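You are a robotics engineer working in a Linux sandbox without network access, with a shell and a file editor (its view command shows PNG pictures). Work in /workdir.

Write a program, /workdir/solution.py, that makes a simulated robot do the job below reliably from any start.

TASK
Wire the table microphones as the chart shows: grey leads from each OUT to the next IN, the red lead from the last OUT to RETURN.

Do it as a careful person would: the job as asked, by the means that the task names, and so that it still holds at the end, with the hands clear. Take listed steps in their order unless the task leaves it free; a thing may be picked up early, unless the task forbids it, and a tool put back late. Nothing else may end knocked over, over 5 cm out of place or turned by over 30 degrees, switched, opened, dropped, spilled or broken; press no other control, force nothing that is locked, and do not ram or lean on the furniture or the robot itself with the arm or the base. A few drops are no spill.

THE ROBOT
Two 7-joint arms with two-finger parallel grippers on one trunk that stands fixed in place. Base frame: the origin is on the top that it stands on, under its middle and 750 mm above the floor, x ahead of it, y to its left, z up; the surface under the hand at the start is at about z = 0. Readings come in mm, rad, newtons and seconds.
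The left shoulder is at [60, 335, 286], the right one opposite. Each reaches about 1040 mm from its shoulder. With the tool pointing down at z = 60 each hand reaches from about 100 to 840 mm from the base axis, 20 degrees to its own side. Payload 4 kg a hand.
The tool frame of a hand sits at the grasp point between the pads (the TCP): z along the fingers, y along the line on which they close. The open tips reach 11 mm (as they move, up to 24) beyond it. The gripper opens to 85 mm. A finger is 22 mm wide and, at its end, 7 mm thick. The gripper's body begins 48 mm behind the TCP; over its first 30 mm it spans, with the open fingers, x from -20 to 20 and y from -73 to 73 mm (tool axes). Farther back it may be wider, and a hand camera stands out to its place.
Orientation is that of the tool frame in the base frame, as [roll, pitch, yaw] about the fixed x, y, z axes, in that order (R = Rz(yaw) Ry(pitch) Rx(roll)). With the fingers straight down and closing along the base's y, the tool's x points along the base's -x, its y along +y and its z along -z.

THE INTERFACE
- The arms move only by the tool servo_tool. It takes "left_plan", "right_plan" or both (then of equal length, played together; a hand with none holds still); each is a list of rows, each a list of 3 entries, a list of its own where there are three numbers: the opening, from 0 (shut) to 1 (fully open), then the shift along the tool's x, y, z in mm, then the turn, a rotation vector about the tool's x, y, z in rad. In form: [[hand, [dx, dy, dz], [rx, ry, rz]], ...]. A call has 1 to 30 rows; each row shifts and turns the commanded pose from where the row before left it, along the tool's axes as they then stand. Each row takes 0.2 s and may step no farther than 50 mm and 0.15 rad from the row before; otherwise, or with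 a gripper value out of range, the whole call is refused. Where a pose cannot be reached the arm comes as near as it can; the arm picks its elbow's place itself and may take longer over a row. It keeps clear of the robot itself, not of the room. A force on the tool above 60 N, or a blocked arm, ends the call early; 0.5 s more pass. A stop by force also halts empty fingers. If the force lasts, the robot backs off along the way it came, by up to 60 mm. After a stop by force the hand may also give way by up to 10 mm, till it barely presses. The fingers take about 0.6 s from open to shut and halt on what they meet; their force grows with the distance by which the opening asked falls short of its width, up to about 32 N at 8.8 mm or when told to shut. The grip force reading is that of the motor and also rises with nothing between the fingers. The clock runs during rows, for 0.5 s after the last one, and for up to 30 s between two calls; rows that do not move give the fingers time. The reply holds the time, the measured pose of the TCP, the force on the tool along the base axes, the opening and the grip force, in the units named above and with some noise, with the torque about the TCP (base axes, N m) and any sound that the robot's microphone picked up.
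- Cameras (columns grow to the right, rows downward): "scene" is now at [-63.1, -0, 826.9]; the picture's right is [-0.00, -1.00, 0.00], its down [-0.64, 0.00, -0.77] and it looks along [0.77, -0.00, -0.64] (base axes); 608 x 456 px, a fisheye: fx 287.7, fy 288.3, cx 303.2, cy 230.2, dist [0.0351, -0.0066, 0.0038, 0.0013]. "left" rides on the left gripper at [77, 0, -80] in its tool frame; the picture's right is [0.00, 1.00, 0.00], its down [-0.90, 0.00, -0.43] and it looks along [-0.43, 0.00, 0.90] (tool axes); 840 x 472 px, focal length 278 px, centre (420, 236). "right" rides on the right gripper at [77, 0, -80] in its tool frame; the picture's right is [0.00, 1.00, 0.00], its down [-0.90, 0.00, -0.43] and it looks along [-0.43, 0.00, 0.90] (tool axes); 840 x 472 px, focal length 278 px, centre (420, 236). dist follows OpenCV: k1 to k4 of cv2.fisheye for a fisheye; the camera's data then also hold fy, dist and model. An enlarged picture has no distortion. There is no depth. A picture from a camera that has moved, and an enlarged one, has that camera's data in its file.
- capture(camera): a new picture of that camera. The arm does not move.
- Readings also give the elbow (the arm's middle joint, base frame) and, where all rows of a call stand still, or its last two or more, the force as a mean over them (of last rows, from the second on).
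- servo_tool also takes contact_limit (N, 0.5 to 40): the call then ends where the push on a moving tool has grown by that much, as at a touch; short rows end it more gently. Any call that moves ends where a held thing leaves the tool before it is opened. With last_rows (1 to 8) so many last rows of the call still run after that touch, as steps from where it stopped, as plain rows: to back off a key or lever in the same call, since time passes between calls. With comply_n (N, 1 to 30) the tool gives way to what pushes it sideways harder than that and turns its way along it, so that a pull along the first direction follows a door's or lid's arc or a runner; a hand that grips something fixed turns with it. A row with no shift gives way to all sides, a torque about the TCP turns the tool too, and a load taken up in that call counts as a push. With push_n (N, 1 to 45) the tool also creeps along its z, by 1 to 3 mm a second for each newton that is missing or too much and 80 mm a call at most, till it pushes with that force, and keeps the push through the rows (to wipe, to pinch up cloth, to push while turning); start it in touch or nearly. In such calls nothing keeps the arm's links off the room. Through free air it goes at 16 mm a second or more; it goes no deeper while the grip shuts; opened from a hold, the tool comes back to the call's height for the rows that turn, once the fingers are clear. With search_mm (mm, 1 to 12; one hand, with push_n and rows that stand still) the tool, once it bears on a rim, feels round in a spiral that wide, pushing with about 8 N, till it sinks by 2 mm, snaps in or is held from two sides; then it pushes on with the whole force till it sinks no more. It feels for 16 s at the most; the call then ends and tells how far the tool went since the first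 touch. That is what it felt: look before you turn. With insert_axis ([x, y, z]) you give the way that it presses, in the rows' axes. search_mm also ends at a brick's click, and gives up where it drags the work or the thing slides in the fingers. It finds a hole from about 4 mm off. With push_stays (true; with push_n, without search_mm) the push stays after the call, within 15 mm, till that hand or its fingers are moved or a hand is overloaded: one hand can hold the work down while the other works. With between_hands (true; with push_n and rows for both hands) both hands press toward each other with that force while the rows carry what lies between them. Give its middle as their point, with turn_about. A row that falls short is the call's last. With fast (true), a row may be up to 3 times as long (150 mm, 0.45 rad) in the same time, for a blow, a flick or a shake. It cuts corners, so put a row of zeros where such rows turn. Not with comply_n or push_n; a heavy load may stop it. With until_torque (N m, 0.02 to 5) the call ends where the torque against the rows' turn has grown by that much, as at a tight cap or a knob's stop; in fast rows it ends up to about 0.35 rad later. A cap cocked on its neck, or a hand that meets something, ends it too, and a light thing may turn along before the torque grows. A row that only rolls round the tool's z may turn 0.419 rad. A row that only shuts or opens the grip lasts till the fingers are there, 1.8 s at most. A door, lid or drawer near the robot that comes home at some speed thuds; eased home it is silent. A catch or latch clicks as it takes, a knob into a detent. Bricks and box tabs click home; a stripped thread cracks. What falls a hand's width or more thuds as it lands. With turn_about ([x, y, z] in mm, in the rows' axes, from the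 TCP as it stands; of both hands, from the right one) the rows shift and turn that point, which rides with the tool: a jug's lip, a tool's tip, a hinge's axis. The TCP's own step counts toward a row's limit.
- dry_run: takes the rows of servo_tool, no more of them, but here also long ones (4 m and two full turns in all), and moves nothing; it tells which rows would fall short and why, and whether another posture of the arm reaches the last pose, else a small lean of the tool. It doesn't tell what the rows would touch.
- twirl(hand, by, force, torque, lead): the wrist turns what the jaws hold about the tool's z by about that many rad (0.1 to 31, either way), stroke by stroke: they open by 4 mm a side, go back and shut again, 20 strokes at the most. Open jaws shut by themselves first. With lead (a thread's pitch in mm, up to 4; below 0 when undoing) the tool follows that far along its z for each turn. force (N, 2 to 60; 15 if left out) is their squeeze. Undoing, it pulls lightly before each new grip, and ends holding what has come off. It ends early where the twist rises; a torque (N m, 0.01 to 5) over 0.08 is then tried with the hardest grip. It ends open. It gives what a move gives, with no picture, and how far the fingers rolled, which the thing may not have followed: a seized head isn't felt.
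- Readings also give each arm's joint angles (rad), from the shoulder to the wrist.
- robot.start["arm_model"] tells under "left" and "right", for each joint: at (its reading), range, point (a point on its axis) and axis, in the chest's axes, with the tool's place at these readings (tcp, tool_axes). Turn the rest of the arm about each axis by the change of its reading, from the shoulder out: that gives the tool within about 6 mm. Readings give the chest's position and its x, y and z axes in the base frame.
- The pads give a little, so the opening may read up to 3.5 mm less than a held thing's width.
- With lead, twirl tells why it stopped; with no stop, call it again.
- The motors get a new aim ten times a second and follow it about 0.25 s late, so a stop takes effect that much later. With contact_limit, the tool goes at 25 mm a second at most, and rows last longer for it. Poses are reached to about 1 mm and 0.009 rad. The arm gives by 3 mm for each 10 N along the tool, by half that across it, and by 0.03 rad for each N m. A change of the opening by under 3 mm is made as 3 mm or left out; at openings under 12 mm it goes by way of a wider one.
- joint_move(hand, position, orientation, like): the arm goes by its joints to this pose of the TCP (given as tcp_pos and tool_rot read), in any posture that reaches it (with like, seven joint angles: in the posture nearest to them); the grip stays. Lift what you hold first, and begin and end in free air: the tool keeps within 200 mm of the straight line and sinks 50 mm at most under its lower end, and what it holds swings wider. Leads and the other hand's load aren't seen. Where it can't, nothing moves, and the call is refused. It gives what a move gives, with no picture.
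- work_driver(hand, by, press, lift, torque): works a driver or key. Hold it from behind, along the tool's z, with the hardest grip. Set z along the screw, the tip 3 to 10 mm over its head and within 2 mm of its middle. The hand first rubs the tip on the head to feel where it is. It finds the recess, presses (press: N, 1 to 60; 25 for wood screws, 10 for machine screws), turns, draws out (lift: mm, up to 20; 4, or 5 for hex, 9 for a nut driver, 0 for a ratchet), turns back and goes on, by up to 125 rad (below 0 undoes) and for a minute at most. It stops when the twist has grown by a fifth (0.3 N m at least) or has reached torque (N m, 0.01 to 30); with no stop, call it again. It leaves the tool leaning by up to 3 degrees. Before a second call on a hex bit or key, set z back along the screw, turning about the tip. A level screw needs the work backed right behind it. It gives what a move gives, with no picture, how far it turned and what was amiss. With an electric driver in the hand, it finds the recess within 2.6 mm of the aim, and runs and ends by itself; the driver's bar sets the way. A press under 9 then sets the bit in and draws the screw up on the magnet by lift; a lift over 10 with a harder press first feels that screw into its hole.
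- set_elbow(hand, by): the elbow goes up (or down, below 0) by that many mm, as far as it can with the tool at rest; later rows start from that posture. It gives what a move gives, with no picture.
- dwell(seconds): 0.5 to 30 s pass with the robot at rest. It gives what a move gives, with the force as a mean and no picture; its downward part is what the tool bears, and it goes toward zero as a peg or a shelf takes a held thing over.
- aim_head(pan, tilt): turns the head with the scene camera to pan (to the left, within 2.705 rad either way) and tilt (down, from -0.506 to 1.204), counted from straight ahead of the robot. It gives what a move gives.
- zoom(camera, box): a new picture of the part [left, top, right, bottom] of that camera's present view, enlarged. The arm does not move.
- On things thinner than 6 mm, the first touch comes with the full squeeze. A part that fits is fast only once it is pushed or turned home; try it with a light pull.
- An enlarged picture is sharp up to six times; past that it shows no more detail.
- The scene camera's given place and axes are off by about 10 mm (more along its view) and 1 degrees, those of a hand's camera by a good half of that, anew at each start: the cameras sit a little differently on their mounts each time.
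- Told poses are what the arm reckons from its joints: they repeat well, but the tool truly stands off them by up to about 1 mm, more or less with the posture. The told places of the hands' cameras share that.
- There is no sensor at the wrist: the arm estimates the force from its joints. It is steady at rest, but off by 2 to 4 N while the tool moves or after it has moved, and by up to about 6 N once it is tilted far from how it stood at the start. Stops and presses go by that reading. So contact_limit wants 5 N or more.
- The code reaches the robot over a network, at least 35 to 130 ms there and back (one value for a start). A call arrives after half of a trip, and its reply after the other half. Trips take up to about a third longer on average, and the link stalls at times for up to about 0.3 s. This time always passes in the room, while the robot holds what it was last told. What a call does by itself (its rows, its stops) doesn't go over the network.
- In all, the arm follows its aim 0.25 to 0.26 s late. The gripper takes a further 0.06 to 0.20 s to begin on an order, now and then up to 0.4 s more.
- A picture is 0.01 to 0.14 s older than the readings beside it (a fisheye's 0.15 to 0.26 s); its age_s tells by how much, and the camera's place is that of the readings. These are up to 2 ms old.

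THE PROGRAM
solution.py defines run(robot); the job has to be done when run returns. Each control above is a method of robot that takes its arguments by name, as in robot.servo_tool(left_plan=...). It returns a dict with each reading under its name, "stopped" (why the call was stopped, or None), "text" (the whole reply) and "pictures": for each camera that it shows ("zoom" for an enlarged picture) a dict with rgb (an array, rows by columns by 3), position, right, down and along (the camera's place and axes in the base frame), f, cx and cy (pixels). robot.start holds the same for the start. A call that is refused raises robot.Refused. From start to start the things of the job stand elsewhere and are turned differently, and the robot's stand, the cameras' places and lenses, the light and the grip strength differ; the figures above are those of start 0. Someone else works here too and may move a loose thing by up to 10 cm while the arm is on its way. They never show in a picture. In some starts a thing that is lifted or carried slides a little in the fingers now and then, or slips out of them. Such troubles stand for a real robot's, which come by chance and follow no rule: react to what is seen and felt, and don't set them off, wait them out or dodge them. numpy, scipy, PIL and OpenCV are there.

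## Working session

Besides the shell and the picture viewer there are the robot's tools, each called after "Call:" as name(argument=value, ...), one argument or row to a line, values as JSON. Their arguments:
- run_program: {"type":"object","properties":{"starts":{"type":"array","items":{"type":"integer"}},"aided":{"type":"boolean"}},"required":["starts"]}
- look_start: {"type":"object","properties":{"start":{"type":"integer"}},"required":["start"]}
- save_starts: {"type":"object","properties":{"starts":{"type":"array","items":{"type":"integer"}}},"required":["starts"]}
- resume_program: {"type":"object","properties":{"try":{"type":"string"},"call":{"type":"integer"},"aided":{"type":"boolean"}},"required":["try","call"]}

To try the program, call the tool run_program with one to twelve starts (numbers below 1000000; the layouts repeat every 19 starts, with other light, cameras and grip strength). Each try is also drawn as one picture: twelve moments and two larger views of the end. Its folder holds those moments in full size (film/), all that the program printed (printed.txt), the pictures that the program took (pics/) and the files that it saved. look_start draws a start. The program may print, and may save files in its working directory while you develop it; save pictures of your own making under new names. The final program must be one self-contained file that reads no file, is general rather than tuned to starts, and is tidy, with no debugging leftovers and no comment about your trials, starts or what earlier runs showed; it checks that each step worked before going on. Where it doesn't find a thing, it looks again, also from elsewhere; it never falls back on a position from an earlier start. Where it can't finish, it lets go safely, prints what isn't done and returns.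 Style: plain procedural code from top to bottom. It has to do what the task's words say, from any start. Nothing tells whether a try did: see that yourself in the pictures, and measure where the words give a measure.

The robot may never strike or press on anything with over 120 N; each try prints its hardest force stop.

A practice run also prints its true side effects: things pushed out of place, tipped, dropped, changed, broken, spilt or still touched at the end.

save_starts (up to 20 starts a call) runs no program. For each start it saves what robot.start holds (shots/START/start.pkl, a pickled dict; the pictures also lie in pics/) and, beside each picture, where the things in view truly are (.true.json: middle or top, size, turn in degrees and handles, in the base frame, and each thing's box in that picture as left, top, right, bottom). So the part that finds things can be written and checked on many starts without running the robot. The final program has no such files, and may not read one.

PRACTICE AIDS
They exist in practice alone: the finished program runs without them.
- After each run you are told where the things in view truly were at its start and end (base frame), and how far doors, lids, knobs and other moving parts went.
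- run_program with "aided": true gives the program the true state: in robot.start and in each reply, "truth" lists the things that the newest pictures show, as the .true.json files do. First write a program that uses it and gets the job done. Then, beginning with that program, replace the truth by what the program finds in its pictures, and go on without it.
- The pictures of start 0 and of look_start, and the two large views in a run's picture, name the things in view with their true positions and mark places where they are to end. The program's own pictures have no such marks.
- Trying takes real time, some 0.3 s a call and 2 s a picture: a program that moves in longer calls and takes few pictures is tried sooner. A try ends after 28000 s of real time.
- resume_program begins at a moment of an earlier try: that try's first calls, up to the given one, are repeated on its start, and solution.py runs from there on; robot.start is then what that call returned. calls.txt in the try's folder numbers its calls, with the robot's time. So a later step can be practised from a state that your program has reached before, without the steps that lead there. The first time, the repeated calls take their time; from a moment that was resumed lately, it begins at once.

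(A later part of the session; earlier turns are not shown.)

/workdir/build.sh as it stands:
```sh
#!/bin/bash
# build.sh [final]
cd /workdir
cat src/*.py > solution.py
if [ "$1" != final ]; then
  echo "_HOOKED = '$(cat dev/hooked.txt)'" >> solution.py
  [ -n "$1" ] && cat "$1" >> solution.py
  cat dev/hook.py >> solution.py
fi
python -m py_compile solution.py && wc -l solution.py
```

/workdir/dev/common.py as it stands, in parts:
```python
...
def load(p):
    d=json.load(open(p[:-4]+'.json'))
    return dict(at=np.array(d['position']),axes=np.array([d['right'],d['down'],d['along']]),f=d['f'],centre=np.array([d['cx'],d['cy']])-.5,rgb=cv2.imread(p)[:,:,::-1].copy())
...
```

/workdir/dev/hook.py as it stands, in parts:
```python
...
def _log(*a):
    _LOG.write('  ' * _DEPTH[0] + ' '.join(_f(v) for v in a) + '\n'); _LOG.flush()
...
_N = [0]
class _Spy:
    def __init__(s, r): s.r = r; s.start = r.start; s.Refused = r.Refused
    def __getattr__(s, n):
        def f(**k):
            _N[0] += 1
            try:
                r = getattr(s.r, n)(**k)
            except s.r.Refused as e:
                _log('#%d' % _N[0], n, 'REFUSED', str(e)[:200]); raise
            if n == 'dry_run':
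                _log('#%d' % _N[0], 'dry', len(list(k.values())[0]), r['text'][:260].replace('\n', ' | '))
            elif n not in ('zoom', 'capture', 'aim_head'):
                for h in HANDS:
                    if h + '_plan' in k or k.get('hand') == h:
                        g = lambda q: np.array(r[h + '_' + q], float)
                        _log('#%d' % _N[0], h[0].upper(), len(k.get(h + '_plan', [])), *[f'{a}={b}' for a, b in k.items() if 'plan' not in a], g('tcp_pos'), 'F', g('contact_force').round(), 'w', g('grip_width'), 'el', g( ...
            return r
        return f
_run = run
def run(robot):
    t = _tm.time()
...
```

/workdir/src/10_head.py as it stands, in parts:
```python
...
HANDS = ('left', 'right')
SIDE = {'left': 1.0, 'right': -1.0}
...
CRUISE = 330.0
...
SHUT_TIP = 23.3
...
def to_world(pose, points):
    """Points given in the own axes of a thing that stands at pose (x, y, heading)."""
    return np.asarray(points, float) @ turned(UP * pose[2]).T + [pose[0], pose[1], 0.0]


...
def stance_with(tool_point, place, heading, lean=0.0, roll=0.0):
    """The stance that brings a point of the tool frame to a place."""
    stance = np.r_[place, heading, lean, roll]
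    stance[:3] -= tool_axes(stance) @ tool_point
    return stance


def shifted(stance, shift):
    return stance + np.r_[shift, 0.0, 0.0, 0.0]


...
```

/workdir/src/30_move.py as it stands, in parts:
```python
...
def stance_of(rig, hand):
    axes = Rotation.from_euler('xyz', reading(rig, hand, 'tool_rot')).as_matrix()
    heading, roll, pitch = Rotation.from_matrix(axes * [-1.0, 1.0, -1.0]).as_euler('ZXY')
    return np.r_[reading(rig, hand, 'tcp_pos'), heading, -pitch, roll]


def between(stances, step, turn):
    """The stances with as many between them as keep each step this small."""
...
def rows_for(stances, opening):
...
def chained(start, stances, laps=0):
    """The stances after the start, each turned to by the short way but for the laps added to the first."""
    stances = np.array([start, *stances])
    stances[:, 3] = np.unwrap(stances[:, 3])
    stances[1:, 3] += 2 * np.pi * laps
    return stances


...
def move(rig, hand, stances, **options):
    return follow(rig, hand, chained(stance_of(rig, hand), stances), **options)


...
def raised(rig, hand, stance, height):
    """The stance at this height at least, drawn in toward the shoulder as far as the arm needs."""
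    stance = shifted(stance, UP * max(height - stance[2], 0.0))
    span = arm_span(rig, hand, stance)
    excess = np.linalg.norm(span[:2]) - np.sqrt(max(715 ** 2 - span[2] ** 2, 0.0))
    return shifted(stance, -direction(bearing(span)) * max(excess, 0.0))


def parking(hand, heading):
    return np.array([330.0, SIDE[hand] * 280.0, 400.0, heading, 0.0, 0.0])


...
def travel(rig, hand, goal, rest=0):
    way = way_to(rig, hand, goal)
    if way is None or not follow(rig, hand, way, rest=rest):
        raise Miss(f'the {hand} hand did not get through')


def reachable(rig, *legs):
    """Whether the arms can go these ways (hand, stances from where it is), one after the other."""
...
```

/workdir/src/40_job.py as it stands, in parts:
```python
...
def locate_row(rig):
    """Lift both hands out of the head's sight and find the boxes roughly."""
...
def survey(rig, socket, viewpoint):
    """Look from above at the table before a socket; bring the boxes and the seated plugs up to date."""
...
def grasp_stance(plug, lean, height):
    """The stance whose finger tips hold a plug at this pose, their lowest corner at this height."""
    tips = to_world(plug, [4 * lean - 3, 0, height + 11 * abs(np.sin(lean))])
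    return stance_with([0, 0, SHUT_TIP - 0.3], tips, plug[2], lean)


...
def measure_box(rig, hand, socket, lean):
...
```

View /tmp/a.png

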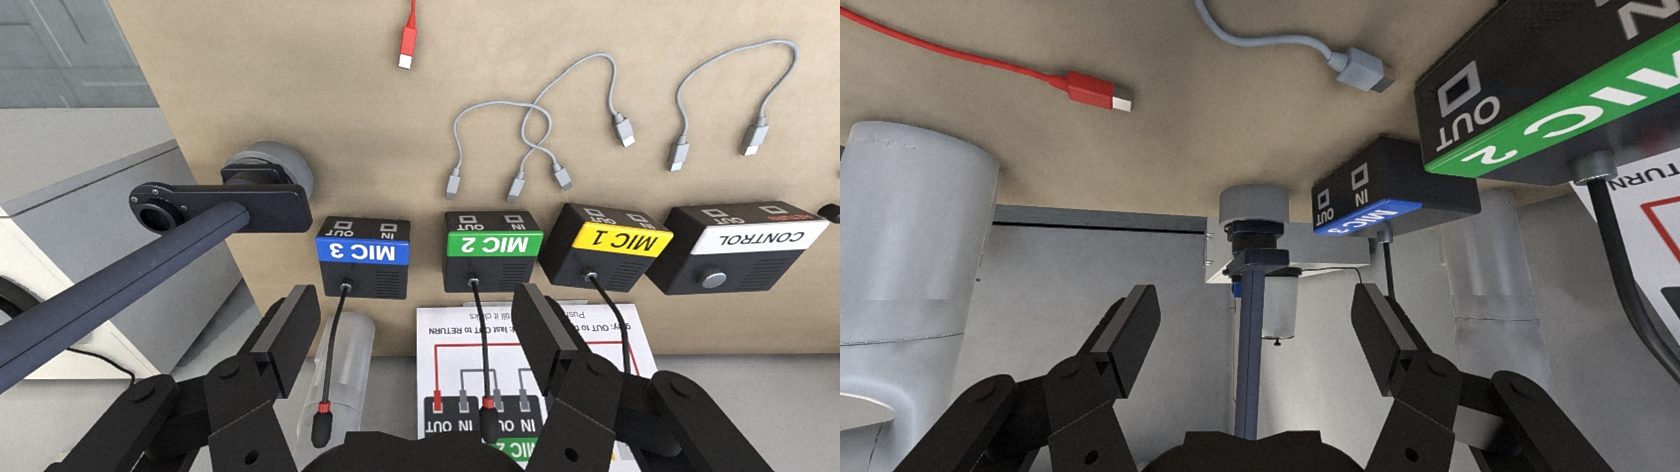

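```bash
cd /workdir && cat > dev/x2.py <<'E'
import re
def run(robot):
    rig = {'robot': robot, 'reply': robot.start, 'opening': dict.fromkeys(HANDS, 1.0)}
    for hand in HANDS:
        move(rig, hand, [raised(rig, hand, stance_of(rig, hand), CRUISE), parking(hand, 0.0)])
    rig['boxes']={'CONTROL':np.array([660,-60,-1.57]),'MIC 1':np.array([480,-55,-1.57]),'MIC 2':np.array([305,-55,-1.57]),'MIC 3':np.array([118,-50,-1.57])}
    travel(rig,'left',np.array([200,30,150,-1.57,0.15,0]))
    def short(st,op):
        way=chained(stance_of(rig,'left'),[shifted(st,[80,0,0]),st])
        t=robot.dry_run(left_plan=rows_for(between(way,700,1.7),op))['text']
        if 'every row' in t: return '0'
        m=re.search(r'row (\d).*?: (.*?); short by ([\d.]+)',t)
        return m.group(3)[:-2]+('' if 'body' in m.group(2) else '?')+('' if m.group(1)=='2' else '!')+('p' if 'another posture' in t else '')
    for h,lean,op in ((-1.57,0,.18),(-1.57,0,0),(-1.57,0,1),(-1.57,0.25,.18),(-1.57,-.12,.18),(-1.9,0.1,.18),(-1.9,0.25,.18),(-1.3,0.1,.18)):
        print(h,lean,op,[(y,short(grasp_stance(np.array([80,y,h]),lean,25),op)) for y in (-80,-65,-50,-35,-20,0,20,50)])
E
./build.sh dev/x2.py
```

```text
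1113 solution.py
```

Call:
resume_program(
  try="runs/015_start16",
  call=2,
)

```text
start 16: the program ran to its end; ended at 25 s after 68 calls; force stops 0; side effects: none; picture: runs/016_start16/film.png
truly, at the start (base frame, mm): short grey lead middle [571.0, 117.0, 3.0]; grey plug middle [633.0, 52.0, 7.0], turned -166.0 degrees; grey plug middle [545.0, 31.0, 7.0], turned -166.0 degrees; short grey lead middle [380.0, 91.0, 4.0]; grey plug middle [460.0, 62.0, 7.0], turned -141.0 degrees; grey plug middle [399.0, 0.0, 7.0], turned -141.0 degrees; short grey lead middle [306.0, 63.0, 4.0]; grey plug middle [337.0, -16.0, 7.0], turned 169.0 degrees; grey plug middle [248.0, -11.0, 7.0], turned 170.0 degrees; long red lead middle [523.0, 205.0, 2.0]; red plug middle [805.0, 18.0, 7.0], turned 168.0 degrees; red plug middle [190.0, 154.0, 7.0], turned 168.0 degrees; wiring chart middle [405.0, -337.0, 133.0], turned -179.0 degrees; yellow table microphone middle [469.0, -132.0, 126.0], turned 172.0 degrees; green table microphone middle [303.0, -138.0, 126.0], turned 180.0 degrees; control unit middle [664.0, -110.0, 39.0], turned -177.0 degrees
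truly, at the end (base frame, mm): short grey lead middle [571.0, 117.0, 3.0]; grey plug middle [633.0, 52.0, 7.0], turned -166.0 degrees; grey plug middle [545.0, 31.0, 7.0], turned -166.0 degrees; short grey lead middle [380.0, 91.0, 4.0]; grey plug middle [460.0, 62.0, 7.0], turned -141.0 degrees; grey plug middle [399.0, 0.0, 7.0], turned -141.0 degrees; short grey lead middle [306.0, 63.0, 4.0]; grey plug middle [337.0, -16.0, 7.0], turned 169.0 degrees; grey plug middle [248.0, -11.0, 7.0], turned 170.0 degrees; long red lead middle [523.0, 205.0, 2.0]; red plug middle [805.0, 18.0, 7.0], turned 168.0 degrees; red plug middle [190.0, 154.0, 7.0], turned 168.0 degrees; blue table microphone middle [116.0, -148.0, 126.0], turned 176.0 degrees; green table microphone middle [303.0, -138.0, 126.0], turned 180.0 degrees; wiring chart middle [405.0, -337.0, 133.0], turned -179.0 degrees; yellow table microphone middle [469.0, -132.0, 126.0], turned 172.0 degrees
-1.57 0 0.18 [(-80, '0'), (-65, '0'), (-50, '14'), (-35, '25'), (-20, '30'), (0, '30'), (20, '28'), (50, '0')]
-1.57 0 0 [(-80, '0'), (-65, '0'), (-50, '14'), (-35, '25'), (-20, '30'), (0, '30'), (20, '28'), (50, '0')]
-1.57 0 1 [(-80, '0'), (-65, '0'), (-50, '14'), (-35, '25'), (-20, '30'), (0, '30'), (20, '28'), (50, '0')]
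-1.57 0.25 0.18 [(-80, '0'), (-65, '0'), (-50, '23'), (-35, '28'), (-20, '30'), (0, '29'), (20, '28'), (50, '13?!')]
-1.57 -0.12 0.18 [(-80, '0'), (-65, '0'), (-50, '11'), (-35, '23'), (-20, '29'), (0, '30'), (20, '28'), (50, '5')]
-1.9 0.1 0.18 [(-80, '0'), (-65, '11'), (-50, '20'), (-35, '25'), (-20, '27'), (0, '25'), (20, '14'), (50, '0')]
-1.9 0.25 0.18 [(-80, '0'), (-65, '13'), (-50, '20'), (-35, '24'), (-20, '26'), (0, '23'), (20, '13'), (50, '61?')]
-1.3 0.1 0.18 [(-80, '0'), (-65, '0'), (-50, '0'), (-35, '16'), (-20, '26'), (0, '31'), (20, '29'), (50, '14')]
real 17 cpu 1
```

```bash
cd /workdir && cat > dev/x2.py <<'E'
def run(robot):
    rig = {'robot': robot, 'reply': robot.start, 'opening': dict.fromkeys(HANDS, 1.0), 'mount': {}, 'seated': set(), 'held': None}
    rig['boxes'] = locate_row(rig)
    sock=('MIC 3','OUT')
    survey(rig,sock,0)
    measure_box(rig,'left',sock,0.1)
    box=rig['boxes']['MIC 3']; print(box)
    rig['opening']['left']=0.0
    def at(d,s,up=0): return stance_with([-11,0,SHUT_TIP],to_world(box,[d,s,15+up]),box[2],0.2)
    print(reachable(rig,('left',chained(stance_of(rig,'left'),[at(-8,0,50),at(-8,0),at(0,0),at(22,22)]))))
    move(rig,'left',[at(-8,0,50),at(-8,0)],step=15.0)
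    move(rig,'left',[at(0,0),at(11,11)],step=3.0,contact_limit=25)
    move(rig,'left',[at(22,22)],step=3.0,contact_limit=25)
    move(rig,'left',[at(10,22),at(0,22,50)],step=10.0)
    rig['boxes']['MIC 3']=np.r_[to_world(box,[22,22,0])[:2],box[2]]
    survey(rig,sock,0)
    measure_box(rig,'left',sock,0.1)
    print(rig['boxes']['MIC 3'])
E
./build.sh dev/x2.py
```

```text
1116 solution.py
```

Call:
resume_program(
  try="runs/015_start16",
  call=0,
)

```text
refused: call: 1 to 43 in that try
```

Call:
resume_program(
  try="runs/015_start16",
  call=2,
)

```text
start 16: the program crashed; ended at 5 s after 2 calls; force stops 0; side effects: none; picture: runs/017_start16/film.png
truly, at the start (base frame, mm): short grey lead middle [571.0, 117.0, 3.0]; grey plug middle [633.0, 52.0, 7.0], turned -166.0 degrees; grey plug middle [545.0, 31.0, 7.0], turned -166.0 degrees; short grey lead middle [380.0, 91.0, 4.0]; grey plug middle [460.0, 62.0, 7.0], turned -141.0 degrees; grey plug middle [399.0, 0.0, 7.0], turned -141.0 degrees; short grey lead middle [306.0, 63.0, 4.0]; grey plug middle [337.0, -16.0, 7.0], turned 169.0 degrees; grey plug middle [248.0, -11.0, 7.0], turned 170.0 degrees; long red lead middle [523.0, 205.0, 2.0]; red plug middle [805.0, 18.0, 7.0], turned 168.0 degrees; red plug middle [190.0, 154.0, 7.0], turned 168.0 degrees; wiring chart middle [405.0, -337.0, 133.0], turned -179.0 degrees; yellow table microphone middle [469.0, -132.0, 126.0], turned 172.0 degrees; green table microphone middle [303.0, -138.0, 126.0], turned 180.0 degrees; control unit middle [664.0, -110.0, 39.0], turned -177.0 degrees
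truly, at the end (base frame, mm): short grey lead middle [571.0, 117.0, 3.0]; grey plug middle [633.0, 52.0, 7.0], turned -166.0 degrees; grey plug middle [545.0, 31.0, 7.0], turned -166.0 degrees; short grey lead middle [380.0, 91.0, 4.0]; grey plug middle [460.0, 62.0, 7.0], turned -141.0 degrees; grey plug middle [399.0, 0.0, 7.0], turned -141.0 degrees; short grey lead middle [306.0, 63.0, 4.0]; grey plug middle [337.0, -16.0, 7.0], turned 169.0 degrees; grey plug middle [248.0, -11.0, 7.0], turned 170.0 degrees; long red lead middle [523.0, 205.0, 2.0]; red plug middle [805.0, 18.0, 7.0], turned 168.0 degrees; red plug middle [190.0, 154.0, 7.0], turned 168.0 degrees; wiring chart middle [405.0, -337.0, 133.0], turned -179.0 degrees; green table microphone middle [303.0, -138.0, 126.0], turned 180.0 degrees; yellow table microphone middle [469.0, -132.0, 126.0], turned 172.0 degrees; blue table microphone middle [116.0, -148.0, 126.0], turned 176.0 degrees
Traceback (most recent call last):
  File "solution.py", line 1115, in run
    _run(_Spy(robot))
    ~~~~^^^^^^^^^^^^^
  File "solution.py", line 1037, in run
    rig['boxes'] = locate_row(rig)
                   ~~~~~~~~~~^^^^^
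  File "solution.py", line 713, in locate_row
    size = np.array(rig['robot'].start['pictures']['scene']['rgb'].shape[1::-1] * 2)
                    ~~~~~~~~~~~~~~~~~~~~~~~~~~~~~~^^^^^^^^^
KeyError: 'scene'
```

```bash
cd /workdir && d=$(ls -d runs/* | tail -1); echo $d; cut -c1-170 $d/log.txt | grep -v "fit_box\|calib" | tail -22
```

```text
runs/017_start16
#1 L 2 [329.9 280.1 399.9] F [-0 1 1] w [85.3] el [172 542 632] q7 2.13  
#2 R 2 [329.8 -280.7 400.3] F [1 -1 -2] w [85.3] el [16 -310 704] q7 3.07  
```

```bash
cd /workdir && python - <<'E'
p='dev/hook.py'; s=open(p).read()
s=s.replace('''    def __init__(s, r): s.r = r; s.start = r.start; s.Refused = r.Refused
''','''    def __init__(s, r):
        s.r = r; s.start = dict(r.start); s.Refused = r.Refused
        if 'scene' not in s.start.get('pictures', {}):
            s.start['pictures'] = {c: r.capture(camera=c)['pictures'][c] for c in ('scene', 'left', 'right')}
            _N[0] += 3
            s.start.setdefault('arm_model', {h: {'point': [0, [60, 335 * SIDE[h], 0]]} for h in HANDS})
            s.start['chest position'] = [0, 0, 285.6]
''')
s=s.replace('''_run = run
''','''_RIGS = {}
_serve = serve
def serve(rig, *a):
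    import copy
    _RIGS[_N[0]] = copy.deepcopy({k: v for k, v in rig.items() if k not in ('robot', 'reply')})
    _pk.dump(_RIGS, open('rigs.pkl', 'wb'))
    _log('STATE at call', _N[0])
    return _serve(rig, *a)
if 'RESUME' in globals():
    _N[0] = RESUME[0]
    def locate_row(rig):
        rig.update(RESUME[1]); return rig['boxes']
_run = run
''')
s=s.replace("(r['stopped'] or '')[:90]","(r['stopped'] or '').replace('the force on the tool changed by as much as was asked','LIMIT').split(';')[0][:150]")
s=s.replace("r['text'][:260]","r['text'][:200]")
open(p,'w').write(s)
E
cat > dev/mkresume.py <<'E'
import sys,pickle,numpy as np
R=pickle.load(open(sys.argv[1]+'/rigs.pkl','rb')); n=int(sys.argv[2])
open('/workdir/dev/resume.py','w').write('import pickle\nRESUME = (%d, pickle.loads(%r))\n'%(n,pickle.dumps(R[n],2)))
E
./build.sh dev/x2.py
```

```text
1134 solution.py
```

Call:
resume_program(
  try="runs/015_start16",
  call=2,
)

```text
start 16: the program ran to its end; ended at 42 s after 24 calls; force stops 0; side effects: none; picture: runs/018_start16/film.png
truly, at the start (base frame, mm): short grey lead middle [571.0, 117.0, 3.0]; grey plug middle [633.0, 52.0, 7.0], turned -166.0 degrees; grey plug middle [545.0, 31.0, 7.0], turned -166.0 degrees; short grey lead middle [380.0, 91.0, 4.0]; grey plug middle [460.0, 62.0, 7.0], turned -141.0 degrees; grey plug middle [399.0, 0.0, 7.0], turned -141.0 degrees; short grey lead middle [306.0, 63.0, 4.0]; grey plug middle [337.0, -16.0, 7.0], turned 169.0 degrees; grey plug middle [248.0, -11.0, 7.0], turned 170.0 degrees; long red lead middle [523.0, 205.0, 2.0]; red plug middle [805.0, 18.0, 7.0], turned 168.0 degrees; red plug middle [190.0, 154.0, 7.0], turned 168.0 degrees; wiring chart middle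 [405.0, -337.0, 133.0], turned -179.0 degrees; yellow table microphone middle [469.0, -132.0, 126.0], turned 172.0 degrees; green table microphone middle [303.0, -138.0, 126.0], turned 180.0 degrees; control unit middle [664.0, -110.0, 39.0], turned -177.0 degrees
truly, at the end (base frame, mm): short grey lead middle [571.0, 117.0, 3.0]; grey plug middle [633.0, 52.0, 7.0], turned -166.0 degrees; grey plug middle [545.0, 31.0, 7.0], turned -166.0 degrees; short grey lead middle [380.0, 91.0, 4.0]; grey plug middle [460.0, 62.0, 7.0], turned -141.0 degrees; grey plug middle [399.0, 0.0, 7.0], turned -141.0 degrees; short grey lead middle [306.0, 63.0, 4.0]; grey plug middle [337.0, -16.0, 7.0], turned 169.0 degrees; grey plug middle [248.0, -11.0, 7.0], turned 170.0 degrees; long red lead middle [523.0, 205.0, 2.0]; red plug middle [805.0, 18.0, 7.0], turned 168.0 degrees; red plug middle [190.0, 154.0, 7.0], turned 168.0 degrees; blue table microphone middle [116.0, -168.0, 126.0], turned 168.0 degrees; green table microphone middle [303.0, -138.0, 126.0], turned 180.0 degrees; wiring chart middle [405.0, -337.0, 133.0], turned -179.0 degrees; yellow table microphone middle [469.0, -132.0, 126.0], turned 172.0 degrees
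[122.57997561 -66.23094194  -1.64411606]
True
[132.73666428 -87.4478474   -1.77034893]
real 27 cpu 3
```

```bash
cd /workdir && d=$(ls -d runs/* | tail -1); echo $d; cut -c1-170 $d/log.txt | grep -v "fit_box\|calib" | tail -22
```

```text
runs/018_start16
> survey (MIC 3,OUT) 0
    #8 L 2 [329.9 280.2 399.9] F [0 1 1] w [85.3] el [172 542 632] q7 2.13  
    #9 L 30 [330.3 279.8 400.1] F [-0 -0 1] w [85.3] el [34 379 703] q7 -0.991  
    #10 L 19 [349.1 145.1 89.8] F [-1 -0 0] w [85.3] el [187 194 663] q7 -1.91  
  #12 L 9 [162.1 92 331.9] F [0 2 2] w [85.3] el [36 422 696] q7 -2.77  
  look 0 survey call 13
< survey ({},{})
> measure_box left (MIC 3,OUT) 0.1
  #14 L 10 [127.8 -5 78.7] F [0 -1 -0] w [85.3] el [99 161 669] q7 -2.71  
  look 1 measure_box call 15
#16 dry 4 every row is in reach
#17 L 7 [123.9 -42.8 35.3] F [-1 0 2] w [0] el [125 111 639] q7 -2.63  
#18 L 9 contact_limit=25 [132.1 -57.3 34.4] F [-2 9 3] w [0] el [127 105 635] q7 -2.62  
#19 L 7 contact_limit=25 [145.4 -74.2 35.7] F [-1 8 2] w [0] el [133 101 631] q7 -2.6  
#20 L 8 [145.4 -57.6 87.2] F [-0 -0 -0] w [0] el [121 157 665] q7 -2.64  
> survey (MIC 3,OUT) 0
  #21 L 9 [185.7 87.9 332.2] F [-0 -0 1] w [84.7] el [31 404 699] q7 -2.68  
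  look 2 survey call 22
< survey ({},{})
> measure_box left (MIC 3,OUT) 0.1
  #23 L 10 [144.8 -27.2 78.9] F [-0 0 1] w [84.7] el [118 152 662] q7 -2.6  
  look 3 measure_box call 24
```

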